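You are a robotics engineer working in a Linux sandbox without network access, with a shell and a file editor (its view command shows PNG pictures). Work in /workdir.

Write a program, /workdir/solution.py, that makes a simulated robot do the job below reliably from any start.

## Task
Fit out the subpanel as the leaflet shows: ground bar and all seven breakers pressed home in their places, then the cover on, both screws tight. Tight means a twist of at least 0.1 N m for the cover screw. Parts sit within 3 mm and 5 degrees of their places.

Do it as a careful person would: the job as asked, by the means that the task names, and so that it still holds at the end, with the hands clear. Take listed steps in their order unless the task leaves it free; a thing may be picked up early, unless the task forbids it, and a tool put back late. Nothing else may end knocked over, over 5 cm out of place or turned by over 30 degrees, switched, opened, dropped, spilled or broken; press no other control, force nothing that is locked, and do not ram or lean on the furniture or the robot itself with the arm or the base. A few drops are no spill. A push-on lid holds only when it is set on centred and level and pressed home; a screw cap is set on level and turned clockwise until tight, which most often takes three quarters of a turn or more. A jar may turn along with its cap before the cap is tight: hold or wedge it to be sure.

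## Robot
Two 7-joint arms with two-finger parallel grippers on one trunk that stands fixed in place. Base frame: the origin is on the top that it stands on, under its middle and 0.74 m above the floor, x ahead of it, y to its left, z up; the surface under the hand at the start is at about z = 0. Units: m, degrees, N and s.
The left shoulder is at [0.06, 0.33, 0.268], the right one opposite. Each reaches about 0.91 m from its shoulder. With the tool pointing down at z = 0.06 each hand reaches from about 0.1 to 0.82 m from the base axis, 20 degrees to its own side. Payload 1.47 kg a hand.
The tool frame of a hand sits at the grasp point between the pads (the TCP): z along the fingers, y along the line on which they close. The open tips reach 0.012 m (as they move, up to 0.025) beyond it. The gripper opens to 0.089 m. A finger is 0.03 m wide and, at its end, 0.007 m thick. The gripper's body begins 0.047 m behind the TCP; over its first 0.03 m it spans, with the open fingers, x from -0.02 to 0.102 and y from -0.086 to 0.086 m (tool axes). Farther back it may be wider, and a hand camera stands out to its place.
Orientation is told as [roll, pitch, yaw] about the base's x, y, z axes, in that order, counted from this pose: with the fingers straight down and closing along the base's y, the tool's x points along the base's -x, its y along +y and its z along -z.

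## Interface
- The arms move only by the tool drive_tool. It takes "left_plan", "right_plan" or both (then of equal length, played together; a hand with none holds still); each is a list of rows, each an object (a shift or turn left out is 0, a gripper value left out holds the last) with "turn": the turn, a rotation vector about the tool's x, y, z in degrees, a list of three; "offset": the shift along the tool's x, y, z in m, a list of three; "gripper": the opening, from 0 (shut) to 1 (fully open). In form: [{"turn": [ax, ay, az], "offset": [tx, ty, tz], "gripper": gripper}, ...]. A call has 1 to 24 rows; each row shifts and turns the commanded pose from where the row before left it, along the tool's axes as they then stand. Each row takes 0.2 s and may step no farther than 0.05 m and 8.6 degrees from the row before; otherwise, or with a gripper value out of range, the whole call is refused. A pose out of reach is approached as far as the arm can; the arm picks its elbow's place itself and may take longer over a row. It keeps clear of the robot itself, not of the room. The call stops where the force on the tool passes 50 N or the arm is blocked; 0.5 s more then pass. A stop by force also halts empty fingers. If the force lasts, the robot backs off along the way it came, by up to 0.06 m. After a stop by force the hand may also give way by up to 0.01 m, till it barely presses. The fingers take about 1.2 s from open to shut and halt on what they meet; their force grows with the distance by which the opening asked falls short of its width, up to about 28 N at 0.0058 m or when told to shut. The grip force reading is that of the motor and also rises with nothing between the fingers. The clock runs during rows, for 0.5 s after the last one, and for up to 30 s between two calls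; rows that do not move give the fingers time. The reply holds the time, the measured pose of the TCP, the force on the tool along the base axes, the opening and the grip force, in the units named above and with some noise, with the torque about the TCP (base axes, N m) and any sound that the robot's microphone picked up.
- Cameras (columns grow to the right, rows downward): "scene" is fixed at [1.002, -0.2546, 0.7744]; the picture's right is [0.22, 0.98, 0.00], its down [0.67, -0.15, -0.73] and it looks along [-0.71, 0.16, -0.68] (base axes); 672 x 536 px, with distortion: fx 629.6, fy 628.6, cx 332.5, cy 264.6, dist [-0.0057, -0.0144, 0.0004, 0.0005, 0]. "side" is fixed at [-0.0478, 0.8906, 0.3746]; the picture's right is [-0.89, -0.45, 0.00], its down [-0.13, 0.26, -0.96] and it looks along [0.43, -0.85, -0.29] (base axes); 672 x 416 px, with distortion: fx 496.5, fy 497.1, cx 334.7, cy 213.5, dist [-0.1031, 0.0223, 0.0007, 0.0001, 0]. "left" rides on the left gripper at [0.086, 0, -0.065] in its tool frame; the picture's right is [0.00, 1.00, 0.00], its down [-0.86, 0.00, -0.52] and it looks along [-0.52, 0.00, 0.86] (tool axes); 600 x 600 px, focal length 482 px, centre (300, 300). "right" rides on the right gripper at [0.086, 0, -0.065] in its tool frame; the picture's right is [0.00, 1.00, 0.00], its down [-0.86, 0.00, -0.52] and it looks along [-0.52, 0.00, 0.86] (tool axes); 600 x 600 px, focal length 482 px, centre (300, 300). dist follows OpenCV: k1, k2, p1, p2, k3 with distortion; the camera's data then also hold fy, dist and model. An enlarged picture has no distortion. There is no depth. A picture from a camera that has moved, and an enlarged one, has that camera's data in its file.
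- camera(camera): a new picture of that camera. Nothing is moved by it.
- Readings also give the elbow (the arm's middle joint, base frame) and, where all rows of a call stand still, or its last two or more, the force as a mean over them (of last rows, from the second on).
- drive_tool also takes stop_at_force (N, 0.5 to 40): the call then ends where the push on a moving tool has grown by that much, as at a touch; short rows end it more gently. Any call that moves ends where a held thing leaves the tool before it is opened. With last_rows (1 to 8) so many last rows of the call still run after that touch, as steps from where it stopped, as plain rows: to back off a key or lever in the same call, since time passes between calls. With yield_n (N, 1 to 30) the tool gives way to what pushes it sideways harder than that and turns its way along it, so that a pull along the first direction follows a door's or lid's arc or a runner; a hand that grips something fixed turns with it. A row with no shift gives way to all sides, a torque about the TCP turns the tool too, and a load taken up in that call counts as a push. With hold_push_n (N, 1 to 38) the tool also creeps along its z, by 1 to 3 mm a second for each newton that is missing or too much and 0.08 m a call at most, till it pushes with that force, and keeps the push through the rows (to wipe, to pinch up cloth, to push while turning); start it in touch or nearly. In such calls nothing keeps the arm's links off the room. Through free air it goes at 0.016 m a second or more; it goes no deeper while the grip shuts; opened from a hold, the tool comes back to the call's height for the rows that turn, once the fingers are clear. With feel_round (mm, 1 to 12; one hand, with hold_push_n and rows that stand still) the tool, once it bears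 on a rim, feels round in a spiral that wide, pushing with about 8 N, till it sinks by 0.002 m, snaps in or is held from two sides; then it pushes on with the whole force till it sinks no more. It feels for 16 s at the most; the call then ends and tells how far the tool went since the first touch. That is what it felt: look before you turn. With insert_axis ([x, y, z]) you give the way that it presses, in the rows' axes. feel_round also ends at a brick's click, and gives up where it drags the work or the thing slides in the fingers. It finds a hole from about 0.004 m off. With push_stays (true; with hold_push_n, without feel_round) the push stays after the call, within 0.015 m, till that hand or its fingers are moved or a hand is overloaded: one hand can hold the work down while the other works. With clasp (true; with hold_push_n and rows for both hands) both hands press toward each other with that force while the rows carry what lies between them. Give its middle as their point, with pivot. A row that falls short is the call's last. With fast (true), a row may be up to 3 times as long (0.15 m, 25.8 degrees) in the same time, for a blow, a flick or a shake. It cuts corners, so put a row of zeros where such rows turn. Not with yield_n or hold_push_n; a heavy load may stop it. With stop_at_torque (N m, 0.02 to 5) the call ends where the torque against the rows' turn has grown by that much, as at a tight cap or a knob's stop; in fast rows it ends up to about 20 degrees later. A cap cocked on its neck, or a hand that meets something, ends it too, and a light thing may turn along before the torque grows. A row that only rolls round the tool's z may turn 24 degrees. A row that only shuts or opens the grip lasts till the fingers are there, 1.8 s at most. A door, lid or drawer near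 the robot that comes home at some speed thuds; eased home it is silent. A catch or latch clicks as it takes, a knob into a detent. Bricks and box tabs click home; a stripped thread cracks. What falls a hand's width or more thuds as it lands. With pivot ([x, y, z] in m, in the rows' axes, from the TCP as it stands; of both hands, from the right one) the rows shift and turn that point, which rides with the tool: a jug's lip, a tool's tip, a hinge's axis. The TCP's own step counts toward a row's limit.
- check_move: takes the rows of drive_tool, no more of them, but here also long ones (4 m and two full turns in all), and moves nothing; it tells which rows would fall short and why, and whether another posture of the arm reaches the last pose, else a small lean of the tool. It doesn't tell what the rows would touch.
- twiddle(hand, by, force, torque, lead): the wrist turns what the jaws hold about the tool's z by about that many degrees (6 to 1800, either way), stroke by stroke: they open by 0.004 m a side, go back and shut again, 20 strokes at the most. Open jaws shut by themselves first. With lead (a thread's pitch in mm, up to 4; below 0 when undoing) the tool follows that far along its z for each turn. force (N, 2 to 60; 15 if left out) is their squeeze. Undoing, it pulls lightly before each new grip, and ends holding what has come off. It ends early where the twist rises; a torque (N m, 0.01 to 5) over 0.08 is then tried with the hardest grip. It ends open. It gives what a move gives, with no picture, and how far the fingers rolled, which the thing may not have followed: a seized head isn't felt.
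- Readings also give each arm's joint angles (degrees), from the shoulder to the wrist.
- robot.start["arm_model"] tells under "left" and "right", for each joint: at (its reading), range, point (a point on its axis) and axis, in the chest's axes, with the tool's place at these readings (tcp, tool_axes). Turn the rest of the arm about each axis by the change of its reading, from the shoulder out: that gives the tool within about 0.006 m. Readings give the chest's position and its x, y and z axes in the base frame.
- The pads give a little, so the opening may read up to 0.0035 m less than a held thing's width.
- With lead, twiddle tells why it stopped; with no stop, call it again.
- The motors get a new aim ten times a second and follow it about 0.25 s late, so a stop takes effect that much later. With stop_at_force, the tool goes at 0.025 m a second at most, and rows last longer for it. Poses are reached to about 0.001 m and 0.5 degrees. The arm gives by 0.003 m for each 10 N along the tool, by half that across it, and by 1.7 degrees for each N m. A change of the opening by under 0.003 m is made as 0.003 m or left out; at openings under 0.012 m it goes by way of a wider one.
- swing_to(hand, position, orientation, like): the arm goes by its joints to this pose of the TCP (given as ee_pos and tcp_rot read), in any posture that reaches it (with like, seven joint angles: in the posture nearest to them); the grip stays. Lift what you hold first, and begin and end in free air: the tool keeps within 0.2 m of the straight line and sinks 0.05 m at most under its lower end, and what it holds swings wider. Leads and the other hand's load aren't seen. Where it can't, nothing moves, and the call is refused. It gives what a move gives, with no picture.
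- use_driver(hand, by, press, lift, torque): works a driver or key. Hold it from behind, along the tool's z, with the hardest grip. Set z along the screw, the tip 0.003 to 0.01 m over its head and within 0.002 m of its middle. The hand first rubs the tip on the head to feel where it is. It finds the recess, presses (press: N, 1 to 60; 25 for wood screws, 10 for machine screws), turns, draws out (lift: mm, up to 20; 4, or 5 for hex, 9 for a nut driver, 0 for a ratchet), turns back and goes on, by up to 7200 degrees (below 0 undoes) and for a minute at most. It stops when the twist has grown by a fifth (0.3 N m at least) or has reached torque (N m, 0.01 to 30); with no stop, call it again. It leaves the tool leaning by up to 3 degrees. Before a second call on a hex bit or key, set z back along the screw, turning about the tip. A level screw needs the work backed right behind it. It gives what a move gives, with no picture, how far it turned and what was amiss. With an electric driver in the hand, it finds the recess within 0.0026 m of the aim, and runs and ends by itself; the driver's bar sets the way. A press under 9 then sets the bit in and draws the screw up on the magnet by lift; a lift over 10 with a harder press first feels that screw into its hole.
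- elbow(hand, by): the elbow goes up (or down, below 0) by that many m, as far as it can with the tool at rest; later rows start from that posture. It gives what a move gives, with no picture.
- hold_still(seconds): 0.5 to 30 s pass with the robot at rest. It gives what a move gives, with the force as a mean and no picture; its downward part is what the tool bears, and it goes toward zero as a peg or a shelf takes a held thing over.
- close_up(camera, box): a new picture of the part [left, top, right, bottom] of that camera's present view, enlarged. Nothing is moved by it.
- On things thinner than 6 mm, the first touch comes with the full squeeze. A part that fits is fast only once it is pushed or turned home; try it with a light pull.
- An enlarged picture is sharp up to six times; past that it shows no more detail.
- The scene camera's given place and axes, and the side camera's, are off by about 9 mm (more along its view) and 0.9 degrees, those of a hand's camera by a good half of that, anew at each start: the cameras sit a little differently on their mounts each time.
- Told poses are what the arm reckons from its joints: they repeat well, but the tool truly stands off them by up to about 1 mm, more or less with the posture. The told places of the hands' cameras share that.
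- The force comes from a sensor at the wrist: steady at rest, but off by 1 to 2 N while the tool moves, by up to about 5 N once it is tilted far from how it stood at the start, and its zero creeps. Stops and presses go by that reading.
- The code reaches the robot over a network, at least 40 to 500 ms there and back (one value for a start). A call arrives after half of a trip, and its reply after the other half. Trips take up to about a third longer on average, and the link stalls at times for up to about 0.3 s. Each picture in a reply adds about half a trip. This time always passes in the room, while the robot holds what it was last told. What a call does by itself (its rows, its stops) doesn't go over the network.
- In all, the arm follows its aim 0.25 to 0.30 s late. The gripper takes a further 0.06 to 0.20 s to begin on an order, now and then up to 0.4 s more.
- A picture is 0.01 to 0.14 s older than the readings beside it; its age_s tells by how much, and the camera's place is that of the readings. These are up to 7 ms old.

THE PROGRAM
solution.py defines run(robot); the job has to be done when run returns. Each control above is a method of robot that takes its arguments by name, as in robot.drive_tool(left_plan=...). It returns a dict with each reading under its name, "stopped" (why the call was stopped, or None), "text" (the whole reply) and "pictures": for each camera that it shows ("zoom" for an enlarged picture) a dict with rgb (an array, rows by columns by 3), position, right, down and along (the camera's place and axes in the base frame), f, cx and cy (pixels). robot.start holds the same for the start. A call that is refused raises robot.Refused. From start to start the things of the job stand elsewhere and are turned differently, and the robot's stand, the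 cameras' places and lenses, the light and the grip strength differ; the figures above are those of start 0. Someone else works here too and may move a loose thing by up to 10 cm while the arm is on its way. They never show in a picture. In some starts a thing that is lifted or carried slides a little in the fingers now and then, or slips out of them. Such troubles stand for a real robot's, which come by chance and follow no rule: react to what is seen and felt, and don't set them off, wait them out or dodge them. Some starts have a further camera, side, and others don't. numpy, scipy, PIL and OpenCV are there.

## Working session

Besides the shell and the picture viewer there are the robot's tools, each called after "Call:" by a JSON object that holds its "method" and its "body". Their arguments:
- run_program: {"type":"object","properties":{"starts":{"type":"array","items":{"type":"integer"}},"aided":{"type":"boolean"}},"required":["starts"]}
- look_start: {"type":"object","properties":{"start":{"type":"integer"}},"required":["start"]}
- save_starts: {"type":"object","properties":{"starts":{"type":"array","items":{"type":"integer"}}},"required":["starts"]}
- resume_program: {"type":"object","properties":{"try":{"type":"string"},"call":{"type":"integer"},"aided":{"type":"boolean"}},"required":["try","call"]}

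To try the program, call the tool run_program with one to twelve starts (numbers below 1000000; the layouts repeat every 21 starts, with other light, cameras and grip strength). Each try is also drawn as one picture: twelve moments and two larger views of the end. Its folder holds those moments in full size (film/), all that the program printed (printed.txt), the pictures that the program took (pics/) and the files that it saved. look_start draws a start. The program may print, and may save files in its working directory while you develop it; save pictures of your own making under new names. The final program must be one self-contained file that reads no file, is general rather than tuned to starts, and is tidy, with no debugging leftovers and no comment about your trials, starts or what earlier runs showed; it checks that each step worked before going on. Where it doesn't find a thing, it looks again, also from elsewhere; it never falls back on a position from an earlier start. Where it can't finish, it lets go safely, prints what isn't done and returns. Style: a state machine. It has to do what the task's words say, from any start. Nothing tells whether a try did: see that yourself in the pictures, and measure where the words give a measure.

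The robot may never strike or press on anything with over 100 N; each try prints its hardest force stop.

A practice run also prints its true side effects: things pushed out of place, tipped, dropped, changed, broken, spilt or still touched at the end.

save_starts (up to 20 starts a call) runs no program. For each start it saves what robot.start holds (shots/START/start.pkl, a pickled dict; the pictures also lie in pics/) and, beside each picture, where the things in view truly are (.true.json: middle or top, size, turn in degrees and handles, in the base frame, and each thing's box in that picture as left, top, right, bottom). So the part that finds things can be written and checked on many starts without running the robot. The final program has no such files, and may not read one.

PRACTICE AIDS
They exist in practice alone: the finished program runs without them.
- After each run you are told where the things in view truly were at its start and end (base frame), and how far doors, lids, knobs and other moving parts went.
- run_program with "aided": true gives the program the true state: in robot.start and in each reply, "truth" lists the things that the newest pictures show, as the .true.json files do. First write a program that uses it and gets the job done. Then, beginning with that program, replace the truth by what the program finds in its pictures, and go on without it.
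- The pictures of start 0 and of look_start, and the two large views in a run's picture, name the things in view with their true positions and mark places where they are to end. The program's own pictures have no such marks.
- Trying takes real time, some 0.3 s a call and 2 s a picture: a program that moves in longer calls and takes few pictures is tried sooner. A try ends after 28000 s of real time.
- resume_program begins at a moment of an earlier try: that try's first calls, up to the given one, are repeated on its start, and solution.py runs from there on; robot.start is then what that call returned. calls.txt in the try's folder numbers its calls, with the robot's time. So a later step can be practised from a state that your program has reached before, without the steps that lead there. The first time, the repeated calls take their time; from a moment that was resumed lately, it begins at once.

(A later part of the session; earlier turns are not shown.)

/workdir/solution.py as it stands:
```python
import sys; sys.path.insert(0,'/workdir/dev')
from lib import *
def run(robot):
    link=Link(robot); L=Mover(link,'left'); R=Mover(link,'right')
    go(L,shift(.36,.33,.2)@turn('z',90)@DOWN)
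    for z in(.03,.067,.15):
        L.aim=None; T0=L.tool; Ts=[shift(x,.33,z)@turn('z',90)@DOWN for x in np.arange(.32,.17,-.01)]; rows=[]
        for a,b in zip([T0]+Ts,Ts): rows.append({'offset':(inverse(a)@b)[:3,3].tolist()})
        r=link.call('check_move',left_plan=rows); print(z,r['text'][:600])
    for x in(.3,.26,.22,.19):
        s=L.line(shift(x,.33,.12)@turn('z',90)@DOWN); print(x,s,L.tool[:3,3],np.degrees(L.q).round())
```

```bash
cd /workdir/dev; cat src/42_search.py src/45_world.py src/48_grasps.py
```

```text
# ------------------------------------------------------------------------------------------------
# Searching pictures for things
# ------------------------------------------------------------------------------------------------

class TopView:
    """A level grid over an area ([low, high] in x and y), onto which pictures are laid."""

    def __init__(self, area, height, cell):
        self.origin, self.cell = np.r_[area[0], height], cell
        self.size = tuple(np.round((np.asarray(area[1]) - area[0]) / cell).astype(int).tolist())

    def points(self, columns, rows):
        return self.origin + self.cell * np.stack([columns, rows, 0 * rows], -1)

    def lay(self, shot, image, blockers):
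        """The image on the grid, and where on it no blocker is in front or behind."""
        camera = shot.camera
        lens = np.array([[shot.focal, 0, shot.centre[0] - 0.5], [0, shot.focal, shot.centre[1] - 0.5], [0, 0, 1]])
        grid = np.array([(self.cell, 0, 0), (0, self.cell, 0), self.origin - camera[:3, 3]]).T
        image = blurred(image, 0.4 * self.cell * shot.focal / max(camera[2, 3] - self.origin[2], 0.1))
        laid = cv2.warpPerspective(image, lens @ camera[:3, :3].T @ grid, self.size,
                                   flags=cv2.INTER_LINEAR | cv2.WARP_INVERSE_MAP, borderMode=cv2.BORDER_REPLICATE)
        stride = max(4 * MM / self.cell, 1.0)
        probes = self.points(*np.meshgrid(*(np.linspace(0, n - 1, int(n / stride)) for n in self.size)))
        pixels = shot.project(probes)
        seen = shot.inside(pixels, 4)
        seen[seen] = shot.sees(shot.on_level(pixels[seen], 0.5 * MM), blockers)
        return laid, cv2.resize(seen.astype(np.float32), self.size) > 0.9


def screw_outline():
    """Its ends count most, as they tell a screw from a piece of a screwdriver's shaft."""
    corner = np.array([(-12, -2.5), (8, -2.5), (7.7, -5.2), (12, -5.2), (12, 5.2), (7.7, 5.2), (8, 2.5), (-12, 2.5)])
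    corner = np.c_[corner, np.full(8, 5.5)] * MM
    spacings = np.array([2, 1, 2, 1.2, 2, 1, 2, 0.6]) * MM
    return np.vstack([line_marks(a, b, spacing, np.cross((0, 0, 1), b - a) / np.linalg.norm(b - a))
                      for a, b, spacing in zip(corner, np.roll(corner, -1, 0), spacings)])


class Outline(NamedTuple):
    """How a kind of thing is told from above."""
    marks: np.ndarray       # its level edges, with the way to the side where `feature` is higher
    cell: float
    yaws: range
    least: float            # the score from which a match counts
    lies: tuple = ()        # (axis upward, added yaw) of the poses that are then fitted and compared
    feature: str = "cool"


OUTLINES = {
    "panel": Outline(rectangle_marks(-82, 82, -135, 135, 58, 10, 1), 5 * MM, range(0, 180, 3), 0.45,
                     (("+z", 0), ("+z", 180))),
    "cover": Outline(np.vstack([rectangle_marks(-86, 86, -139, 139, 2, 10, 1),
                                rectangle_marks(-21.7, 21.7, -112.5, 112.5, 2, 10, -1)]), 5 * MM, range(0, 180, 3), 0.45,
                     (("+z", 0), ("+z", 180))),
    "bar": Outline(rectangle_marks(-7, 7, -55, 55, 13, 4, 1), 2.5 * MM, range(0, 180, 4), 0.65,
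                   (("+z", 0), ("-z", 0), ("+x", 0))),
    "screw": Outline(screw_outline(), 1.2 * MM, range(0, 360, 10), 0.6),
    "leaflet": Outline(line_marks((0, -0.21, 0), (0, 0.21, 0), 8 * MM, (1, 0, 0)), 5 * MM, range(-30, 31), 0.75),
    "block": Outline(np.vstack([rectangle_marks(-45, 45, -16, 16, 14, 5, 1), circle_marks(-22, 0, 14, 3.5, 12, -1),
                                circle_marks(22, 0, 14, 3.5, 12, -1)]), 2 * MM, range(0, 180, 5), 0.55, (), "bright"),
}


def match_outline(outline, shots, area, blockers, count):
    """The best places, as (score, x, y, yaw), where the pictures show this outline."""
    marks, cell = outline.marks, outline.cell
    reach = int(np.linalg.norm(marks[:, :2], axis=1).max() / cell) + 2
    view = TopView(area + [[-reach * cell], [reach * cell]], marks[0, 2], cell)
    total, views = 0, 0
    for shot in shots:
        laid, seen = view.lay(shot, getattr(shot, outline.feature), blockers)
        slope = np.dstack(np.gradient(blurred(laid, 0.7))[::-1])
        total += seen[..., None] * slope / np.sqrt((slope ** 2).sum(-1, keepdims=True) + 0.03 ** 2)
        views += seen[..., None]
    field = (total / np.maximum(views, 1)).astype(np.float32)
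    best, best_yaw = -1.0, 0
    for yaw in outline.yaws:
        spin = turn("z", yaw)[:2, :2].T
        columns, rows = np.round(marks[:, :2] @ spin / cell).astype(int).T + reach
        kernel = np.zeros((2 * reach + 1, 2 * reach + 1, 2), np.float32)
        np.add.at(kernel, (rows, columns), marks[:, 6:8] @ spin / len(marks))
        score = cv2.matchTemplate(field, kernel, cv2.TM_CCORR)
        best, best_yaw = np.maximum(score, best), np.where(score > best, yaw, best_yaw)
    found = []
    while len(found) < count and best.max() > outline.least:
        row, column = np.unravel_index(best.argmax(), best.shape)
        x, y, _ = view.points(column + reach, row + reach)
        found.append((float(best[row, column]), x, y, float(best_yaw[row, column])))
        cv2.circle(best, (int(column), int(row)), reach, -1.0, -1)
    return found


def ramp(value, width):
    return np.clip(value / width, -1, 1)


def breaker_evidence(shot, colour):
    """For each pixel, from -1 to 1: is it a breaker's dark body, and is it a cap of this colour?"""
    red, green, blue = np.moveaxis(shot.level, -1, 0)
    tests = {"red": (red - green - 0.55, 0.5 - green + blue), "yellow": (2 * green - red - blue - 0.45, red - green + 0.1),
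             "blue": (blue - red - 0.38, blue - green - 0.12), "green": (green - red - 0.22, green - blue - 0.1)}
    cap = ramp(np.minimum(*tests[colour]), 0.1)
    body = ramp(shot.inky - np.percentile(shot.inky[::4, ::4], 25) - 0.75, 0.35)
    return np.dstack([np.minimum(body, -cap), cap])


def silhouette(shape, T, shot, view, origin, size):
    """Where a breaker's dark parts and its cap would show on a patch of the grid."""
    mask = np.zeros((size, size, 2), np.float32)
    corners = shot.on_level(shot.project(apply(T, corners_of(shape.boxes))), view.origin[2])
    corners = np.round(16 * ((corners - view.origin)[..., :2] / view.cell - origin)).astype(np.int32)
    eye_height = (shot.camera[:3, 3] - T[:3, 3]) @ T[:3, 2]
    for k in np.argsort(-np.abs(np.clip(eye_height, *shape.boxes[:, :, 2].T) - eye_height)):
        cv2.fillConvexPoly(mask, cv2.convexHull(corners[k]), (0, 1) if k == 1 else (1, 0), shift=4)
    return mask


def agreement(colour, T, shots, blockers):
    """From -1 to 1: how well the pictures' colours bear out a breaker at this pose."""
    shape = SHAPES[colour]
    middle = apply(T, shape.middle)
    view = TopView(middle[:2] + [[-0.07], [0.07]], middle[2], 1 * MM)
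    total, area = np.zeros(2), np.zeros(2)
    for shot in shots:
        laid, seen = view.lay(shot, breaker_evidence(shot, colour), blockers)
        mask = silhouette(shape, T, shot, view, 0, len(laid)) * seen[..., None]
        total += (mask * laid).sum((0, 1))
        area += mask.sum((0, 1))
    return total / np.maximum(area, 300)


def rough_breakers(colour, cap, shot, blockers, count=3):
    """The resting poses that best explain the colours round a cap seen at this place."""
    shape, size, slack = SHAPES[colour], 72, 6
    view = TopView(cap[:2] + [[-0.084], [0.084]], cap[2], 2 * MM)
    laid, seen = view.lay(shot, breaker_evidence(shot, colour), blockers)
    laid = laid * seen[..., None] * np.float32((1, 3))
    found = []
    for up, yaws in (("-y", 360), ("+z", 180), ("+x", 360)):
        lies = []
        for yaw in range(0, yaws, 10):
            T = shape.resting(up, yaw=yaw)
            centre = apply(T, shape.boxes[1].mean(0))
            T = shift(*shot.on_level(shot.project(cap), centre[2]) - centre) @ T
            scores = cv2.matchTemplate(laid, silhouette(shape, T, shot, view, slack, size), cv2.TM_CCORR)
            _, score, _, place = cv2.minMaxLoc(scores)
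            lies.append((score, shift(*(np.array(place) - slack) * view.cell) @ T))
        found += [lie for k, lie in enumerate(lies) if lie[0] >= max(lies[k - 1][0], lies[(k + 1) % len(lies)][0])]
    return [T for _, T in sorted(found, key=lambda lie: -lie[0])[:count]]


def find_breakers(colour, shots, area, others):
    """The poses of the breakers of this colour that rest in the area."""
    shape, blockers = SHAPES[colour], Solids(others)
    view = TopView(area, 0.025, 2 * MM)
    caps = []
    for shot in shots:
        laid, seen = view.lay(shot, breaker_evidence(shot, colour)[..., 1], blockers)
        _, _, stats, centres = cv2.connectedComponentsWithStats(np.uint8(seen & (laid > 0)))
        caps += [(view.points(*centre), shot) for cells, centre in zip(stats[1:, 4], centres[1:]) if 60 < cells < 1500]
    found = []
    for cap, shot in sorted(caps, key=lambda c: np.linalg.norm(c[1].project(c[0]) - c[1].size / 2)):
        if Solids([(T, shape.boxes) for T in found]).hide(shot.on_level(shot.project(cap[None]), 0), shot.camera[:3, 3])[0]:
            continue
        witnesses = [s for s in shots if s.sees(cap[None], blockers)[0]]
        fits = [fit(shape, T, witnesses, others=others, radii=(6, 4, 3, 2)) for T in rough_breakers(colour, cap, shot, blockers)]
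        T, share = max(fits, key=lambda result: result[1])
        colours = agreement(colour, T, witnesses, blockers)
        if share + colours.min() / 2 > 0.62:
            found.append(T)
    return found


def search(kind, shots, area, others, count=1):
    """The things of this kind that the pictures show in the area, the clearest first."""
    shape, outline = SHAPES[kind], OUTLINES.get(kind)
    if outline is None:
        poses = find_breakers(kind, shots, area, others)
    else:
        poses = []
        for _, x, y, yaw in match_outline(outline, shots, area, Solids(others), count + 2 * bool(outline.lies)):
            fits = [fit(shape, shape.resting(up, x, y, yaw + more), shots, others=others) for up, more in outline.lies]
            T, share = max(fits, key=lambda result: result[1], default=(shape.resting("+z", x, y, yaw), 1.0))
            if share > outline.least:
                poses.append(T)
    things = [Thing(kind, T) for T in poses[:count]]
    for thing in things:
        thing.settle(shots, others)
    return things


def clutter_near(place, shot, known):
    """Boxes round whatever the picture shows near this place that is neither bench nor a known thing."""
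    view = TopView(place[:2] + [[-0.11], [0.11]], 1 * MM, 2 * MM)
    laid, seen = view.lay(shot, np.dstack([shot.inky, shot.level[..., 0] - shot.bright, shot.bright]), Solids(known))
    seen = cv2.erode(np.uint8(seen), np.ones((5, 5)))
    if not seen.any():
        return []
    inky, redness, bright = np.moveaxis(laid - np.median(laid[seen > 0], axis=0), -1, 0)
    foreign = seen * np.uint8((inky > 0.6) | ((redness > 0.35) & (bright > -0.8)))
    _, labels, stats, _ = cv2.connectedComponentsWithStats(foreign)
    foreign *= stats[labels, 4] > 18
    thick = cv2.morphologyEx(foreign, cv2.MORPH_OPEN, np.ones((7, 7)))
    boxes = []
    for mask, height in ((foreign - thick, 0.013), (thick, 0.033)):
        for row, cells in enumerate(np.maximum(mask[0::2], mask[1::2])):
            for first, last in np.flatnonzero(np.diff(np.r_[0, cells, 0])).reshape(-1, 2):
                corners = view.points(np.array([first, last]) - 0.5, 2 * row + np.array([-0.5, 1.5]))
                boxes.append(np.c_[corners[:, :2], (0, height)])
    return boxes


# ------------------------------------------------------------------------------------------------
# What is known of the bench
# ------------------------------------------------------------------------------------------------

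def column(radius, low, high):
    """Three boxes that enclose an upright cylinder (mm)."""
    return np.array([box_mm(-a * radius, a * radius, -b * radius, b * radius, low, high)
                     for a, b in ((1, 0.5), (0.5, 1), (0.87, 0.87))])


def slab(height):
    return np.eye(4), [box_mm(-400, 1100, -1400, 1400, -100, height / MM)]


TRUNK = [(np.eye(4), np.vstack([column(50, 0, 75), [box_mm(-110, 85, -30, 30, 70, 125)]])),
         (shift(z=0.1) @ turn("y", -12), column(26, 0, 900))]
ARM_BASE = np.vstack([column(64, 0, 15), column(52, 0, 150), column(44, 150, 340), [box_mm(-105, 0, -35, 35, 0, 75)]])
SHOULDER = column(105, 160, 380)


class World:
    def __init__(self, shoulders):
        self.robot = TRUNK + [(shift(*shoulder[:2]), ARM_BASE) for shoulder in shoulders]
        self.panel = self.leaflet = None
        self.loose = []

    def things(self):
        return [thing for thing in (self.panel, self.leaflet) if thing] + self.loose

    def all_of(self, kind):
        return [thing for thing in self.loose if thing.kind == kind]

    def work_area(self):
        y = self.panel.T[1, 3]
        return np.array([(-0.04, y - 0.5), (0.71, y + 0.55)])

    def blockers(self, without=None):
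        """What may stand between a camera and the bench."""
        return self.robot + [thing.solid for thing in self.things() if thing is not without]

    def keep_out(self):
        """Space that belongs to the neighbouring work, or that has not been looked at yet."""
        if self.leaflet is None:
            return [box_mm(0, 1100, -1400, 1400, 0, 150), box_mm(470, 1100, -1400, 1400, 0, 270)]
        y = self.panel.T[1, 3] / MM
        return [box_mm(730, 1100, -1400, y + 280, 0, 250), box_mm(130, 730, -1400, y - 530, 0, 150),
                box_mm(500, 730, -1400, y - 480, 0, 270)]

    def obstacles(self, without=None):
        return [(np.eye(4), self.keep_out())] + self.blockers(without)

    def on_the_way(self):
        """The obstacles for a hand that is under way: small things may lie anywhere on the bench."""
        return self.obstacles() + [slab(0.04)]


# ------------------------------------------------------------------------------------------------
# The ways to hold each part
# ------------------------------------------------------------------------------------------------

class Grasp(NamedTuple):
    G: np.ndarray           # the tool's pose in the thing's frame
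    width: float
    cost: float = 0.0
    play: float = 0.014     # by how much the fingers open beyond the width
    slack: float = 0.004    # by how much a good hold may differ from the width

    @property
    def opening(self):
        return min(self.width + self.play, OPEN)


def pinches(closing, width, centre, approaches, depths, cost=0.0, aside=0.0):
    """Grasps across an axis, in mm and degrees, with the camera on either side.

    The `approaches` are turns about that axis, counted from straight down (from y, if it is z).
    The tips end `depths` past the centre and `aside` from it. A shallower hold costs more.
    """
    y, first = np.eye(3)["xyz".index(closing)], np.array((0, 1, 0) if closing == "z" else (0, 0, -1))
    grasps = []
    for angle, depth in itertools.product(approaches, depths):
        z = turn(closing, angle)[:3, :3] @ first
        x = np.cross(y, z)
        G = pose(np.array([x, y, z]).T, (np.array(centre) + depth * z + aside * x) * MM - tip_reach(width * MM) * z)
        grasps += [Grasp(G @ turn("z", way), width * MM, cost + 0.3 * depths.index(depth)) for way in (0, 180)]
    return grasps


def breaker_grasps(shape):
    """Final: by the ends of the cap, tips on the shoulders and clear of the slot before."""
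    thickness = np.ptp(shape.bounds[:, 1]) / MM
    final = pinches("x", 40, (0, -3.5, 45.2), [0], [0])
    sideways = [angle + lean for angle in (90, 270) for lean in (0, -15, 15, -30, 30, -45, 45)]
    upright = [angle + lean for angle in (0, 180) for lean in (0, -15, 15, -30, 30)]
    others = (pinches("x", 74, (0, 0, 23), [0, 180] + sideways, [2, -3, -thickness / 4 - 2])
              + pinches("y", thickness, (0, 0, 23), range(0, 360, 30), [0, -10])
              + pinches("z", 59.8, (14, 0, 29.9), [0, 180], [2, -3], 1.0)
              + [grasp for x in (-37, 37) for grasp in pinches("z", 45, (x, 0, 22.5), upright, [2, -3], 2.0)])
    return final, others


def low_pinches(lying, place, yaws, width, cost, slack=0.004):
    """Grasps for a tight spot: the lowest corners of the leaning fingers take a lying thing at `place` (mm)."""
    grasps = []
    for yaw, (lean, aside), way in itertools.product(yaws, ((0, 5), (15, 6), (30, 2.5), (44, 0)), (0, 180)):
        T = (shift(place[0] * MM, place[1] * MM, 1.2 * MM) @ turn("z", yaw) @ shift(x=aside * MM) @ turn("y", lean)
             @ shift(x=-15 * MM, z=tip_reach(width * MM)) @ turn("z", way) @ DOWN)
        grasps.append(Grasp(inverse(lying) @ T, width * MM, cost, slack=slack))
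    return grasps


def bar_grasps(shape):
    """Final: by its top alone, since the fingers are too thick to follow it down beside the panel's wall."""
    final = pinches("x", 12, (0, 0, 12), [0], [0])
    others = pinches("x", 12, (0, 0, 8), [90, 270], [-33], 1.0) + pinches("z", 16, (0, 0, 8), [0, 180], [-33], 1.0)
    for y in (0, -20, 20, -38, 38):
        others += pinches("x", 12, (0, y, 8), [0, 180], [6], abs(y) / 70)
        others += pinches("z", 16, (0, y, 8), [90, 270], [4.3], abs(y) / 70)
    for (up, width), end in itertools.product((("+z", 12), ("-z", 12), ("+x", 16), ("-x", 16)), (-1, 1)):
        others += low_pinches(shape.resting(up), (0, 47 * end), [90 * end], width, 3.0)
    return final, others


def screw_grasps(shape):
    """It is picked by the head with the shank standing out, taken by the shank, then by the head from behind."""
    final = [grasp for axis in "xy" for grasp in pinches(axis, 10.5, (0, 0, 19.5), [0], [0])]
    others = pinches("y", 5.2, (0, 0, 10), [180], [0])
    for lean in (0, 10, 20):
        others += pinches("y", 10.5, (0, 0, 22), [-81.3 - lean], [4.5, 3.6, 2.7], lean / 20, -10.5)
    lying = shape.resting("+z")
    others += low_pinches(lying, (10, 0), (0, 180), 10.5, 1.0) + low_pinches(lying, (-3, 0), (0, 180), 5.2, 1.5)
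    others += low_pinches(lying, (0, 0), (90, 270), 24, 1.5)
    others += low_pinches(lying, (4, 0), (-25, 25, 155, 205), 18, 3.0, 0.015)
    return final, others


DRAWN_BACK = np.array([shift(z=-z) for z in (0, 0.012, 0.025, 0.045)])


class Holds:
    """A part's grasps: the `final` ones in which it can be fitted, and the `others`."""

    def __init__(self, shape, final, others=()):
        own = Solids([(np.eye(4), shape.boxes)])
        self.final = final
        self.others = [grasp for grasp in others
                       if own.gap_to_boxes(grasp.G @ DRAWN_BACK, hand_boxes(grasp.width + 2 * MM)).min() > 0]

    def is_final(self, grasp):
        return any(distance(grasp.G, final.G) < 3.5 * MM and angle_between(grasp.G, final.G) < 7 for final in self.final)

    @staticmethod
    def beside(held, grasps, gap=3 * MM):
        """Those grasps that the other hand can take while one holds, and that let that one draw back."""
        staying = Solids([(held.G, hand_boxes(held.width))])
        leaving = Solids([(held.G @ back, hand_boxes(held.opening)) for back in DRAWN_BACK])
        return [grasp for grasp in grasps
                if staying.gap_to_boxes(grasp.G @ DRAWN_BACK, hand_boxes(grasp.opening), 2 * gap).min() > gap
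                and leaving.gap_to_boxes(grasp.G[None], hand_boxes(grasp.width), 2 * gap).min() > gap]

    def vices(self):
        """The grasps from which the other hand can take a final one."""
        return [grasp for grasp in self.others if self.beside(grasp, self.final)]


HOLDS = {colour: Holds(SHAPES[colour], *breaker_grasps(SHAPES[colour])) for colour in BREAKERS}
HOLDS["bar"] = Holds(SHAPES["bar"], *bar_grasps(SHAPES["bar"]))
HOLDS["screw"] = Holds(SHAPES["screw"], *screw_grasps(SHAPES["screw"]))
HOLDS["cover"] = Holds(SHAPES["cover"], [grasp for lean in (0, -15, 15, -30, 30) for grasp in pinches(
    "x", 13.5, (45, 0, 4 + 15 * np.sin(np.radians(abs(lean)))), [lean], [0], abs(lean) / 15)])
```

```bash
cd /workdir/dev; cat src/50_hand.py src/55_mover.py src/56_worker.py
```

```text
# ------------------------------------------------------------------------------------------------
# The robot's controls
# ------------------------------------------------------------------------------------------------

class Setback(Exception):
    """A step did not work as planned; the state machine looks again and tries anew."""


class Link:
    """Calls the robot and keeps its latest readings."""

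    def __init__(self, robot):
        self.robot = robot
        self.readings = dict(robot.start)

    def call(self, control, **arguments):
        try:
            reply = getattr(self.robot, control)(**arguments)
        except self.robot.Refused as refusal:
            raise Setback(f"{control} was refused: {refusal}") from None
        if "time_s" in reply:
            self.readings = reply
        return reply


class Hand:
    """One arm with its gripper and camera."""

    def __init__(self, link, name):
        self.link, self.name = link, name
        self.arm = Arm(name, link.robot.start)
        self.mount = CAMERA_MOUNT.copy()
        self.aim = None

    def reading(self, key):
        return np.array(self.link.readings[f"{self.name}_{key}"], float)

    @property
    def tool(self):
        return shift(*self.reading("ee_pos")) @ turn("xyz", self.reading("tcp_rot")) @ DOWN

    @property
    def q(self):
        return np.radians(self.reading("joint angles"))

    @property
    def opening(self):
        return float(self.reading("opening"))

    @property
    def commanded(self):
        """The pose from which the next rows count: the last aim, as long as the tool is near it."""
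        tool = self.tool
        if self.aim is None or distance(self.aim, tool) > 3 * MM or angle_between(self.aim, tool) > 1.5:
            return tool
        return self.aim

    def drive(self, rows, **options):
        reply = self.link.call("drive_tool", **{f"{self.name}_plan": rows}, **options)
        if reply["stopped"] or "hold_push_n" in options or "yield_n" in options:
            self.aim = None
        return reply

    def rows_through(self, targets, step=0.03):
        rows, here = [], self.commanded
        for target in targets:
            count = int(max(distance(here, target) / step, angle_between(here, target) / 7.5)) + 1
            poses = [between(here, target, k / count) for k in range(count + 1)]
            for a, b in zip(poses, poses[1:]):
                move = inverse(a) @ b
                spin = Rotation.from_matrix(move[:3, :3]).as_rotvec(degrees=True)
                rows.append({"offset": move[:3, 3].tolist(), "turn": spin.tolist()})
            here = target
        return rows

    def line(self, *targets, step=0.03, **options):
        """Move the tool straight through the targets. Gives the reason if the move was stopped."""
        rows = self.rows_through(targets, step)
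        for first in range(0, len(rows), 24):
            stopped = self.drive(rows[first:first + 24], **options)["stopped"]
            if stopped:
                return stopped
        self.aim = targets[-1]
        return None

    def swing(self, q):
        """Go to a posture by the joints."""
        T = self.arm.layout(q[None])[0][0]
        angles = Rotation.from_matrix((T @ DOWN)[:3, :3]).as_euler("xyz", degrees=True)
        stopped = self.link.call("swing_to", hand=self.name, position=T[:3, 3].tolist(),
                                 orientation=angles.tolist(), like=np.degrees(q).tolist())["stopped"]
        self.aim = None if stopped else T
        if stopped:
            raise Setback(f"the {self.name} arm was stopped on its way: {stopped}")

    def grip(self, opening):
        return self.drive([{"gripper": float(np.clip(opening / OPEN, 0, 1))}])

    def rest(self, seconds=0.5):
        return self.link.call("hold_still", seconds=seconds)

    def in_view(self):
        """Parts of the robot, other than the fingers, that may show in a picture."""
        return []

    def look(self, at=None, span=None):
        """A picture; with `at` and `span` (m), enlarged round that place."""
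        if at is not None:
            local = apply(inverse(self.tool @ self.mount), at)
            focal = self.link.robot.start["pictures"][self.name]["f"]
            half = float(np.clip(focal * span / 2 / local[2], 50, 300))
            middle = np.clip(300 + focal * local[:2] / local[2], half, 600 - half)
            box = np.round(np.r_[middle - half, middle + half]).astype(int).tolist()
            picture = self.link.call("close_up", camera=self.name, box=box)["pictures"]["zoom"]
        else:
            picture = self.link.call("camera", camera=self.name)["pictures"][self.name]
        return Shot(picture, self, self.reading("ee_pos"), self.opening, self.in_view())


# ------------------------------------------------------------------------------------------------
# Free postures, and ways between them
# ------------------------------------------------------------------------------------------------

MARGIN = 0.03       # the gap kept from everything on the way


class Mover(Hand):
    """A hand that plans its own way past what stands on the bench and past its partner."""

    def __init__(self, link, name):
        super().__init__(link, name)
        self.world = self.partner = None
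        self.load = self.grasp = None
        self.dice = np.random.default_rng(0)

    def links(self, q):
        centres, radius = self.arm.layout(q[None])[1][0], self.arm.ball_radius
        return np.eye(4), np.stack([centres - 0.9 * radius[:, None], centres + 0.9 * radius[:, None]], 1)

    def body(self, q=None):
        tool = self.tool if q is None else self.arm.layout(q[None])[0][0]
        held = [(tool @ inverse(self.grasp.G), self.load.shape.boxes)] if self.load else []
        return [self.links(self.q if q is None else q), (tool, hand_boxes(self.opening)), *held]

    def in_view(self):
        return [self.links(self.q), *self.partner.body()[:2]]

    def arm_gap(self, q, room):
        """For each posture, how near the arm's links come to the room or to its own hand."""
        T, balls = self.arm.layout(q)
        radius = self.arm.ball_radius
        upper = np.einsum("nki,nij->nkj", balls[:, :6] - T[:, None, :3, 3], T[:, :3, :3])
        own = Solids([(np.eye(4), hand_boxes(OPEN)[:-1])]).gap_to_points(upper) - radius[:6] + 0.02
        return np.hstack([room.gap_to_points(balls[:, 3:]) - radius[3:], own]).min(1)

    def hand_gap(self, T, room, opening=None):
        """For each pose of the tool, how near the hand and its load come to the room."""
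        gaps = [room.gap_to_boxes(T, hand_boxes(self.opening if opening is None else opening))]
        if self.load:
            gaps.append(room.gap_to_boxes(T @ inverse(self.grasp.G), self.load.shape.boxes))
        return np.hstack(gaps).min(1)

    def clearance(self, q, room):
        return np.minimum(self.arm_gap(q, room), self.hand_gap(self.arm.layout(q)[0], room))

    def postures(self, targets, room, then=None):
        """For each target the easiest posture with the arm clear, and its cost (infinite if there is none).

        With `then`, the arm also has to get from there to these poses.
        """
        swivels = (0, 0.7, -0.7, 1.4, -1.4)
        q = np.vstack([self.arm.seeds(np.asarray(targets), swivel) for swivel in swivels])
        cost, first = np.zeros(len(q)), None
        for goals in (targets,) if then is None else (targets, then):
            q, reached = self.arm.solve(np.tile(goals, (len(swivels), 1, 1)), q)
            gaps = self.arm_gap(q, room)
            strain = self.arm.strain(q) + 30 * np.maximum(MARGIN - gaps, 0)
            cost = np.maximum(cost, np.where(reached & (gaps > 0.008), strain, np.inf))
            first = q if first is None else first
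        cost = (cost + 0.08 * np.linalg.norm(first - self.q, axis=1)).reshape(len(swivels), -1)
        best = cost.argmin(0), np.arange(len(targets))
        return first.reshape(len(swivels), -1, 7)[best], cost[best]

    def route(self, goal, room):
        """Postures to swing through: the shortest chain of free legs among some likely stops."""
        ends = np.array([self.q, goal])
        tools = self.arm.layout(ends)[0]
        end_gaps = self.clearance(ends, room)

        def free(a, b):
            q = np.linspace(a, b, int(np.abs(a - b).max() / 0.05) + 3)
            away = np.linalg.norm(self.arm.layout(q)[0][:, None, :3, 3] - tools[:, :3, 3], axis=2)
            needed = np.minimum(end_gaps - 0.3 * np.abs(end_gaps) - 0.002 + 0.2 * away, MARGIN).min(1)
            return (self.clearance(q, room) >= needed).all()

        if free(*ends):
            return [goal]
        drawn_back = [move for T in tools for back in (0.06, 0.15) for move in (T @ shift(z=-back), raised(T, back))]
        stops = self.arm.solve(np.array(drawn_back), np.repeat(ends, 4, axis=0))[0]
        blends = ends[0] + self.dice.random((80, 1)) * (ends[1] - ends[0]) + self.dice.normal(0, 0.35, (80, 7))
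        stops = np.vstack([stops, np.clip(blends - (0, 0.4, 0, 0, 0, 0, 0), *(self.arm.limits.T * 0.95))])
        usable = self.arm.strain(stops) < max(self.arm.strain(ends).max() + 1, 5)
        nodes = np.vstack([ends, stops[usable & (self.clearance(stops, room) > min(end_gaps.min(), MARGIN))]])
        length = np.linalg.norm(nodes[:, None] - nodes, axis=2) + 0.5
        checked = set()
        while len(checked) < 250:
            before = dijkstra(length, indices=0, return_predecessors=True)[1]
            if before[1] < 0:
                break
            chain = [1]
            while chain[0] != 0:
                chain.insert(0, before[chain[0]])
            for leg in zip(chain, chain[1:]):
                if leg not in checked:
                    checked.add(leg)
                    if not free(*nodes[list(leg)]):
                        length[leg] = 0
                        break
            else:
                return list(nodes[chain[1:]])
        return None

    def swing_along(self, goal):
        """One leg, cut into pieces that swing_to takes as straight enough."""
        path = np.linspace(self.q, goal, 13)
        points = self.arm.layout(path)[0][:, :3, 3]
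        bow = np.linalg.norm(points - np.linspace(points[0], points[-1], 13), axis=1).max()
        if bow > 0.15 or min(points[0, 2], points[-1, 2]) - points[:, 2].min() > 0.035:
            self.swing_along(path[6])
            self.swing_along(goal)
        else:
            self.swing(goal)

    def travel(self, goal, meeting=False):
        """Go to a posture. Unless the hands are to meet, the partner makes way if it has to."""
        partner = self.partner.body()
        crowded = not meeting and self.clearance(goal[None], Solids(partner))[0] < MARGIN
        chain = None if crowded else self.route(goal, Solids(self.world.on_the_way() + partner))
        if chain is None and not meeting:
            self.partner.park()
            chain = self.route(goal, Solids(self.world.on_the_way() + self.partner.body()))
        if chain is None:
            raise Setback(f"the {self.name} arm finds no free way")
        for stop in chain:
            self.swing_along(stop)

    def park(self):
        side = np.sign(self.arm.shoulder[1])
        place = shift(0.3, side * 0.55, 0.36) @ turn("z", 180 + side * 40) @ DOWN
        if distance(self.tool, place) > 0.02:
            self.travel(self.postures([place], Solids())[0][0], meeting=True)

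    def viewpoint(self, target, away, slants=(0, 15, -15, 31, 45), yaws=range(0, 360, 30), wanted=None):
        """The cost of the best posture from which the camera looks at the target, and that posture.

        A slant is the camera's angle from the vertical; the first one listed is preferred. The
        more of the `wanted` points are in view, the better.
        """
        choices = list(itertools.product(yaws, slants))
        cameras = np.array([shift(*target) @ turn("z", yaw) @ turn("y", CAMERA_LEAN - slant) @ DOWN
                            @ pose(CAMERA_MOUNT[:3, :3]) @ shift(z=-away) for yaw, slant in choices])
        tools, room = cameras @ inverse(CAMERA_MOUNT), Solids(self.world.on_the_way())
        q, cost = self.postures(tools, room)
        cost[self.hand_gap(tools, room, OPEN) < MARGIN / 2] = np.inf
        wanted = target + 0.03 * (CORNERS[::2] - (0.5, 0.5, 0)) if wanted is None else wanted
        for k in np.flatnonzero(np.isfinite(cost)):
            local = apply(inverse(cameras[k]), wanted)
            blockers = Solids(self.world.blockers() + [self.links(q[k]), (tools[k], finger_boxes(OPEN)[:4])])
            seen = (np.abs(local[:, :2]).max(1) < 0.58 * local[:, 2]) & ~blockers.hide(wanted, cameras[k, :3, 3])
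            cost[k] += 6 * (1 - seen.mean()) + ((choices[k][1] - slants[0]) / 22) ** 2
        return cost.min(), q[cost.argmin()]


# ------------------------------------------------------------------------------------------------
# Handling things
# ------------------------------------------------------------------------------------------------

SLIDES = [np.eye(4), shift(x=6 * MM), shift(x=-6 * MM), shift(z=6 * MM), turn("y", 10), turn("y", -10)]


class Worker(Mover):
    """A hand that closes in on things, holds them and lets them go."""

    def __init__(self, link, name):
        super().__init__(link, name)
        self.way_out = None     # the pose to which it draws back from close quarters
        self.holding_at = 0.0

    @property
    def held(self):
        """The pose of the load."""
        return self.tool @ inverse(self.grasp.G)

    def look_at(self, thing):
        """A picture of the thing, enlarged if the thing is small."""
        return self.look(thing.middle, 0.09) if thing.kind == "screw" else self.look()

    def move(self, *targets):
        stopped = self.line(*targets)
        if stopped:
            raise Setback(f"the {self.name} hand was stopped: {stopped}")

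    def feel(self, target, force=4.0, step=4 * MM):
        """Go gently towards the target until something is touched. Gives the way that is left."""
        self.line(target, step=step, stop_at_force=force)
        return distance(self.tool, target)

    def close_in(self, start, target):
        """Go from the start of a straight approach to its end, and remember the way out."""
        self.move(start)
        self.way_out = start
        if self.feel(target) > 2 * MM:
            raise Setback(f"something is in the way of the {self.name} hand")

    def back_out(self):
        way_out, self.way_out = self.way_out, None
        if way_out is not None:
            self.move(way_out)

    def close_on(self, thing, grasp):
        self.grip(0)
        if abs(self.opening - grasp.width) > grasp.slack:
            self.grip(grasp.opening)
            raise Setback(f"the {self.name} hand has missed the {thing.name}")
        self.load, self.grasp, self.holding_at = thing, grasp, self.opening

    def still_holds(self):
        return self.opening > max(self.holding_at - 4 * MM, 2 * MM)

    def let_go(self):
        """Open and draw back. Gives the thing that was held."""
        thing, grasp = self.load, self.grasp
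        thing.T = self.held
        self.load = self.grasp = None
        self.grip(grasp.opening)
        self.back_out()
        return thing

    def locate_load(self, shot, others=()):
        """Find in a picture how the load sits between the fingers. Gives the share of edges found."""
        thing = self.load
        if not self.still_holds():
            raise Setback(f"the {thing.name} has left the {self.name} hand")
        pads = self.tool @ shift(z=tip_reach(self.opening) - 5 * MM)
        skew = 2.0 if thing.kind == "screw" else 0.6
        sigma = spread(3, 0.6, 3, skew, 5, skew)
        best, share = self.held, 0.0
        for slide in SLIDES:
            T, found = fit(thing.shape, pads @ slide @ inverse(pads) @ self.held, [shot], sigma, pads, others=others)
            if found > share + 0.05:
                best, share = T, found
            if share > 0.7:
                break
        thing.T = best if share > 0.35 else self.held
        thing.settle([shot], others)
        self.grasp = self.grasp._replace(G=inverse(thing.T) @ self.tool)
        return share

    def look_at_load(self):
        self.load.T = self.held
        return self.locate_load(self.look_at(self.load))

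    def press(self, force=35.0):
        """Push along the tool. Tells whether something was heard to snap home."""
        text = self.drive([{}] * 10, hold_push_n=force)["text"]
        return "snap" in text or "click" in text
```

```bash
cd /workdir/dev; cat src/58_plans.py src/59_survey.py; cat trace.py build.sh ed.py
```

```text
# ------------------------------------------------------------------------------------------------
# Choosing how to pick a thing up, and where the hands meet to pass it on
# ------------------------------------------------------------------------------------------------

HOVER = 0.06        # how far from a grasp the hand stops for its last look


class Plan(NamedTuple):
    cost: float
    hand: Mover
    grasp: Grasp
    posture: np.ndarray


def cheapest(plans, what):
    best = min(plans, key=lambda plan: plan.cost, default=None)
    if best is None or not np.isfinite(best.cost):
        raise Setback(f"there is no way to {what}")
    return best


def ways_to_pick(hand, thing, clutter, fitters):
    """Plans for the grasps that the hand can lower onto the thing. `fitters` can reach its seat."""
    holds = HOLDS[thing.kind]
    room, litter = Solids(hand.world.obstacles(without=thing)), Solids([(np.eye(4), clutter)])
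    options = []
    for grasp in holds.final + holds.others:
        T = thing.T @ grasp.G
        lean = tilt_of(T @ DOWN)
        if lean > 47 or apply(T, corners_of(finger_boxes(grasp.width)))[..., 2].min() < 0.6 * MM:
            continue
        if holds.is_final(grasp) and hand in fitters:
            handovers = 0
        elif hand.partner in fitters and holds.beside(grasp, holds.final):
            handovers = 1
        else:
            handovers = 2 if any(holds.beside(grasp, [vice]) for vice in holds.vices) else 6
        for narrow in (0.0, 0.006):
            tried = grasp._replace(play=grasp.play - narrow)
            boxes = hand_boxes(tried.opening)
            gap = room.gap_to_boxes(np.array([T, raised(T, HOVER / 2), raised(T, HOVER)]), boxes).min()
            if gap > 1.5 * MM:
                tight = 250 * (narrow + max(0.008 - gap, 0)) + 5 * (litter.gap_to_boxes(T[None], boxes).min() < 1.5 * MM)
                options.append((grasp.cost + lean / 20 + 1.3 * handovers + tight, tried))
    if not options:
        return []
    targets = np.array([thing.T @ grasp.G for _, grasp in options])
    postures, strains = hand.postures(raised(targets, HOVER), Solids(hand.world.obstacles() + [slab(0)]), targets)
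    return [Plan(cost + strain, hand, grasp, q) for (cost, grasp), strain, q in zip(options, strains, postures)]


def plan_meeting(giver, taker, grasps):
    """The giver's posture and the taker's plan for passing the load on with one of these grasps."""
    world, dice, count = giver.world, giver.dice, 30000
    room = Solids(world.on_the_way())
    choice = dice.integers(len(grasps), size=count)
    places = np.tile(np.eye(4), (count, 1, 1))
    places[:, :3, :3] = Rotation.random(count, dice).as_matrix()
    places[:, :3, 3] = dice.uniform((0.2, -0.3, 0.12), (0.45, 0.3, 0.3), (count, 3))
    gives, takes = places @ giver.grasp.G, places @ np.array([grasp.G for grasp in grasps])[choice]

    # Should the load slip, it had better fall a short way, and onto the bench beside the panel.
    aside = np.abs(apply(inverse(world.panel.T), places[:, :3, 3])[:, 1])
    cost = np.array([grasp.cost for grasp in grasps])[choice] + 5 * places[:, 2, 3] + 2 * ((aside < 0.19) | (aside > 0.42))
    rough = cost.copy()
    for hand, T in ((giver, gives), (taker, takes)):
        wrist = T[:, :3, 3] - 0.25 * T[:, :3, 2]
        rough += 8 * np.linalg.norm(wrist - (0.33, 0.75 * hand.arm.shoulder[1], 0.36), axis=1)
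    keep = np.argsort(rough)[:1000]
    keep = keep[(giver.hand_gap(gives[keep], room) > MARGIN / 2) & (taker.hand_gap(takes[keep], room, OPEN) > MARGIN / 2)][:120]
    gives, takes, back = gives[keep], takes[keep], shift(z=-HOVER)
    giving, giver_strain = giver.postures(gives, room, gives @ back)
    taking, taker_strain = taker.postures(takes @ back, room, takes)
    cost = cost[keep] + giver_strain + taker_strain
    for k in np.argsort(cost)[:np.isfinite(cost).sum()]:
        closed_in = taker.arm.solve(takes[k:k + 1], taking[k:k + 1])[0]
        if min(taker.arm_gap(closed_in, Solids(giver.body(giving[k])))[0],
               giver.arm_gap(giving[k:k + 1], Solids(taker.body(closed_in[0])))[0]) > MARGIN / 2:
            return giving[k], Plan(cost[k], taker, grasps[choice[keep[k]]], taking[k])
    raise Setback("the hands find no place to meet")


def places_to_set_down(hand):
    """Poses of the tool, with postures above them, that lay the load down in the open; the best first."""
    world, shape, G = hand.world, hand.load.shape, hand.grasp.G
    upright = (turn("z", 180) @ DOWN @ inverse(G))
    upright = shift(*-apply(upright, shape.middle)) @ upright
    upright = raised(upright, -min(apply(upright, corners_of(shape.boxes))[..., 2].min(),
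                                   apply(upright @ G, corners_of(finger_boxes(hand.opening)))[..., 2].min()))
    lies = [T for T in (shape.resting(up) for up in shape.ups) if tilt_of(T @ G @ DOWN) < 55]
    lying = min(lies, key=lambda T: tilt_of(T @ G @ DOWN), default=upright)
    low, high = world.work_area()
    spots = np.mgrid[0.2:0.56:0.03, low[1] + 0.1:high[1] - 0.1:0.03, 0.03:0.04].reshape(3, -1).T
    room = Solids(world.obstacles())
    cost = 4 * np.linalg.norm(spots - hand.tool[:3, 3], axis=1) + 60 * np.maximum(0.09 + shape.radius - room.gap_to_points(spots), 0)
    places = []
    while len(places) < 6 and np.isfinite(cost.min()):
        spot = spots[cost.argmin()]
        cost[np.linalg.norm(spots - spot, axis=1) < 0.05] = np.inf
        targets = np.array([shift(*spot[:2]) @ turn("z", yaw) @ lying @ G for yaw in range(0, 360, 30)])
        postures, strains = hand.postures(raised(targets, HOVER + 0.02), room, targets)
        strains[hand.hand_gap(targets, room, hand.grasp.opening) < 0.01] = np.inf
        if np.isfinite(strains.min()):
            places.append((targets[strains.argmin()], postures[strains.argmin()]))
    return places


# ------------------------------------------------------------------------------------------------
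# Looking round
# ------------------------------------------------------------------------------------------------

def go_and_see(hands, target, away, **options):
    """Bring the camera that gets there best to a view of the target. Gives its hand, or None."""
    views = [(*hand.viewpoint(np.asarray(target, float), away, **options), hand) for hand in hands]
    cost, posture, hand = min(views, key=lambda view: view[0])
    if not np.isfinite(cost):
        return None
    hand.travel(posture)
    return hand


class Survey:
    """Pictures of the work area, each taken where most is still unseen, beginning near `first`."""

    def __init__(self, world, hands, first=None):
        self.world, self.hands, self.shots = world, hands, []
        low, high = world.work_area()
        grid = np.mgrid[low[0]:high[0]:0.03, low[1]:high[1]:0.03].reshape(2, -1).T
        self.points = np.c_[grid, np.full(len(grid), 4 * MM)]
        self.near = np.abs(grid[:, None] - grid).max(-1) < 0.2
        self.need = np.ones(len(grid))
        if first is not None:
            self.need += 20 * (np.linalg.norm(grid - first[:2], axis=1) < 0.13)

    def extend(self):
        """Take the next picture. False once there is no more to see."""
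        blockers = Solids(self.world.blockers())
        above = self.points + np.arange(0, 0.27, 0.03)[:, None, None] * (0, 0, 1)
        self.need[blockers.gap_to_points(above).min(0) < 8 * MM] = 0
        while True:
            gain = self.near @ self.need
            if gain.max() < 6:
                return False
            group = self.near[gain.argmax()] & (self.need > 0)
            target = np.average(self.points[group], axis=0, weights=self.need[group])
            self.need[group] *= 0.4
            hand = go_and_see(self.hands, target, 0.45, wanted=self.points[group])
            if hand:
                self.shots.append(hand.look())
                self.need[self.shots[-1].sees(self.points, blockers, 25)] = 0
                return True


CALIBRATION_VIEWS = (((0, 0, 0), 0.40, 180, 0), ((0, -0.07, 0), 0.36, 200, -10), ((-0.015, 0.06, 0), 0.34, 180, 25),
                     ((0, 0, 0), 0.36, 90, -5), ((0, 0, 0), 0.34, -100, 35))       # target, distance, yaw, slant


def views_of_panel(hand):
    """Pictures of the panel from different sides, slants and distances."""
    panel, shots = hand.world.panel.T, []
    ahead = heading(panel[:3, 3] - hand.arm.shoulder)
    for target, away, yaw, slant in CALIBRATION_VIEWS:
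        if go_and_see([hand], apply(panel, target), away, slants=slant + np.array([0, 12, -12, 24]),
                      yaws=ahead + yaw + np.array([0, 15, -15])):
            shots.append(hand.look())
    return shots



# ======================= dev tracing =======================
import pickle,time,os,traceback,sys
np.set_printoptions(suppress=True,linewidth=200,precision=1)
_LOG=open('log.txt','w'); _J={}; _N=[0]; _SHOTS=[]; _print=print
def pstr(T): return f"{T[:3,3]*1000} r{Rotation.from_matrix(T[:3,:3]).as_euler('xyz',degrees=True)}"
def log(*a): _print(*a,file=_LOG,flush=True)
def print(*a):
    log('>>',*a)
    if str(a[0]).startswith(('Not done','The subpanel')): _print(*a)
_call=Link.call
def call(self,control,**a):
    _N[0]+=1
    try: r=_call(self,control,**a)
    except Setback as e: log('   REFUSED',_N[0],control,{k:np.round(v,3).tolist() if k!='hand' else v for k,v in a.items() if 'plan' not in k}); raise
    extra=[l for l in r['text'].split('\n') if l and not l.startswith(('left_','right_','chest','time_s','left joints','right joints','stops so far'))]
    if control not in('camera','close_up') and (extra or r.get('stopped')):
        h=a.get('hand') or ('left' if 'left_plan' in a else 'right')
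        log(f'   [{_N[0]}]',control,h,{k:v for k,v in a.items() if 'plan' not in k and k not in('hand','position','orientation','like')},extra,'F',r.get(h+'_wrist_force'),'z',r.get(h+'_ee_pos',[0]*3)[2],'o',r.get(h+'_opening'))
    if 'truth' in r: _J['truth']={**_J.get('truth',{}),**{(t['name'],_N[0]):t for t in r['truth']}}
    return r
Link.call=call
_look=Hand.look
def look(self,*a,**k):
    s=_look(self,*a,**k); s.no=len(_SHOTS); s.call=_N[0]
    _SHOTS.append(dict(call=_N[0],f=s.focal,cx=s.centre[0],cy=s.centre[1],tool=s.tool,opening=self.opening,robot=(s.robot.axes,s.robot.centre,s.robot.half),hand=self.name,mount=self.mount.copy(),zoom=bool(a))); return s
Hand.look=look
_fit=fit; _FITS=[]
def fit(shape,T,shots,*a,**k):
    T2,sh=_fit(shape,T,shots,*a,**k); who=sys._getframe(1).f_code.co_name
    if who not in('<listcomp>','calibrate','search','find_breakers'):
        kind=next((n for n,s in SHAPES.items() if s is shape),'panel+'); m=shape.middle
        log(f'   fit {who} {kind} pic{shots[0].call} share {sh:.2f} d{(apply(T2,m)-apply(T,m))*1000} a{angle_between(T,T2):.1f}')
        _FITS.append((shots[0].call,kind,T,T2,who))
    return T2,sh
_cal=calibrate
def calibrate(hand,*a,**k):
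    P,sh=_cal(hand,*a,**k); log('   calib',hand.name,pstr(P),round(sh,2),pstr(inverse(CAMERA_MOUNT)@hand.mount)); return P,sh
def _wrap(cls,name,text):
    f=getattr(cls,name)
    def g(self,*a,**k):
        r=f(self,*a,**k); log('  ',name,text(self,r,*a)); return r
    setattr(cls,name,g)
_wrap(Worker,'feel',lambda s,r,*a:f"{s.name} left {r*1000:.1f} F{s.reading('wrist_force')}")
_wrap(Worker,'press',lambda s,r,*a:f"{r} z{s.tool[2,3]*1000:.1f} F{s.reading('wrist_force')}")
_wrap(Worker,'close_on',lambda s,r,t,g:f"{s.name} {t.kind} {s.opening*1000:.1f}/{g.width*1000:.1f} at {s.tool[:3,3]*1000} lean {tilt_of(s.tool@DOWN):.0f} G {pstr(g.G)} F{s.reading('wrist_force')}")
_wrap(Job,'take_stock',lambda s,r,k,*a:f"{k} {[(t.middle*1000).round().tolist()+[round(t.trust,1)] for t in s.world.all_of(k)]}")
_sw=Hand.swing
def swing(self,q):
    _sw(self,q)
    if np.abs(self.q-q).max()>.45: log('   swing off',self.name,np.degrees(q).round(),np.degrees(self.q-q).round())
Hand.swing=swing
def _snapshot(job):
    return dict(steps=len(job.steps),untightened=job.untightened and [STEPS.index(s) if False else next(i for i,t in enumerate(STEPS) if t is s) for s in job.untightened],
      panel=job.world.panel and (job.world.panel.T,job.world.panel.shape.boxes,job.world.panel.shape.marks),leaflet=job.world.leaflet and job.world.leaflet.T,
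      loose=[(t.kind,t.T,t.trust,t is job.target) for t in job.world.loose],fitters=[h.name for h in job.fitters],seat=job.seat,fitter=job.fitter and job.fitter.name,
      target=job.target and (job.target.kind,job.target.T,job.target.trust),clutter=job.clutter,
      hands=[(h.mount,h.load and (h.load.kind,h.load.T,h.load.trust),h.grasp and tuple(h.grasp),h.holding_at,h.way_out,h.aim) for h in job.hands])
def _restore(job,d):
    def th(k,T,tr): t=Thing(k,T); t.trust=tr; return t
    W=job.world; job.steps=STEPS[len(STEPS)-d['steps']:]; job.untightened=[STEPS[i] for i in d['untightened']]
    W.panel=Thing('panel',d['panel'][0]); W.panel.shape=Shape(d['panel'][1],[d['panel'][2]]); W.leaflet=Thing('leaflet',d['leaflet'])
    job.target=d['target'] and th(*d['target']); job.clutter=d['clutter']; job.seat=d['seat']
    W.loose=[job.target if tg else th(k,T,tr) for k,T,tr,tg in d['loose']]
    job.fitters=[h for h in job.hands if h.name in d['fitters']]; job.fitter=next((h for h in job.hands if h.name==d['fitter']),None)
    for h,(m,l,g,at,wo,aim) in zip(job.hands,d['hands']):
        h.mount=m; h.load=l and job.target; h.grasp=g and Grasp(*g); h.holding_at=at; h.way_out=wo; h.aim=aim
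    job.resume=job.choose
_SNAP={}
def _state(name):
    f=getattr(Job,name)
    def g(self):
        log(f"{name} call {_N[0]} t {self.hands[0].link.readings['time_s']:.0f} cpu {time.process_time():.0f}")
        _SNAP[_N[0]]=(name,_snapshot(self)); pickle.dump(_SNAP,open('snap.pkl','wb')); pickle.dump((_SHOTS,_FITS,_J.get('truth')),open('trace.pkl','wb'))
        if DEV.get('stop') and DEV['stop'](self,name): raise KeyboardInterrupt
        if self.setbacks>DEV.get('setbacks',99): raise KeyboardInterrupt
        return f(self)
    setattr(Job,name,g)
for _n in 'find_panel survey calibrate choose search inspect pick regrip set_down carry seat_breaker seat_bar press_bar seat_cover seat_screw check tighten finish recover give_up'.split()+[n for n in vars(Job) if n.startswith('state_')]:
    if hasattr(Job,_n): _state(_n)
def run(robot):
    if DEV.get('resume'):
        d,c=DEV['resume']; robot.start.update({k:v for k,v in pickle.load(open(f'/workdir/runs/{d}/start.pkl','rb')).items() if k not in robot.start or k=='pictures'})
    pickle.dump(dict(robot.start),open('start.pkl','wb'))
    job=Job(robot)
    if DEV.get('resume'):
        name,snap=pickle.load(open(f'/workdir/runs/{d}/snap.pkl','rb'))[c]; _restore(job,snap); _N[0]=c
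        job.find_panel=getattr(job,DEV.get('state',name))
    if DEV.get('hook'): DEV['hook'](job)
    try: job.run()
    except KeyboardInterrupt: _print('dev stop')
    except Exception: log(traceback.format_exc()); raise
    finally: pickle.dump((_SHOTS,_FITS,_J.get('truth')),open('trace.pkl','wb'))
#!/bin/bash
# build.sh            -> final file;  build.sh "dict(...)" -> traced dev file
cd /workdir/dev
cat src/*.py > ../solution.py
if [ -n "$1" ]; then echo "DEV=$1" >> ../solution.py; cat trace.py >> ../solution.py; fi
python -m pyflakes ../solution.py 2>/dev/null; python -c "import ast;ast.parse(open('/workdir/solution.py').read())"
import glob
def sub(a,b,count=1):
    """replace text in whichever source part holds it"""
    hits=[f for f in sorted(glob.glob('/workdir/dev/src/*.py'))+['/workdir/dev/trace.py'] if a in open(f).read()]
    assert hits,('not found',a[:70])
    n=sum(open(f).read().count(a) for f in hits); assert count is None or n==count,(n,a[:70])
    for f in hits: s=open(f).read(); open(f,'w').write(s.replace(a,b))
def block(start,end,new):
    """replace from start up to (not including) end"""
    hits=[f for f in sorted(glob.glob('/workdir/dev/src/*.py')) if start in open(f).read()]; assert len(hits)==1,(hits,start)
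    s=open(hits[0]).read(); assert s.count(start)==1,start; i=s.index(start); j=s.index(end,i+len(start)) if end else len(s); open(hits[0],'w').write(s[:i]+new+s[j:])
```

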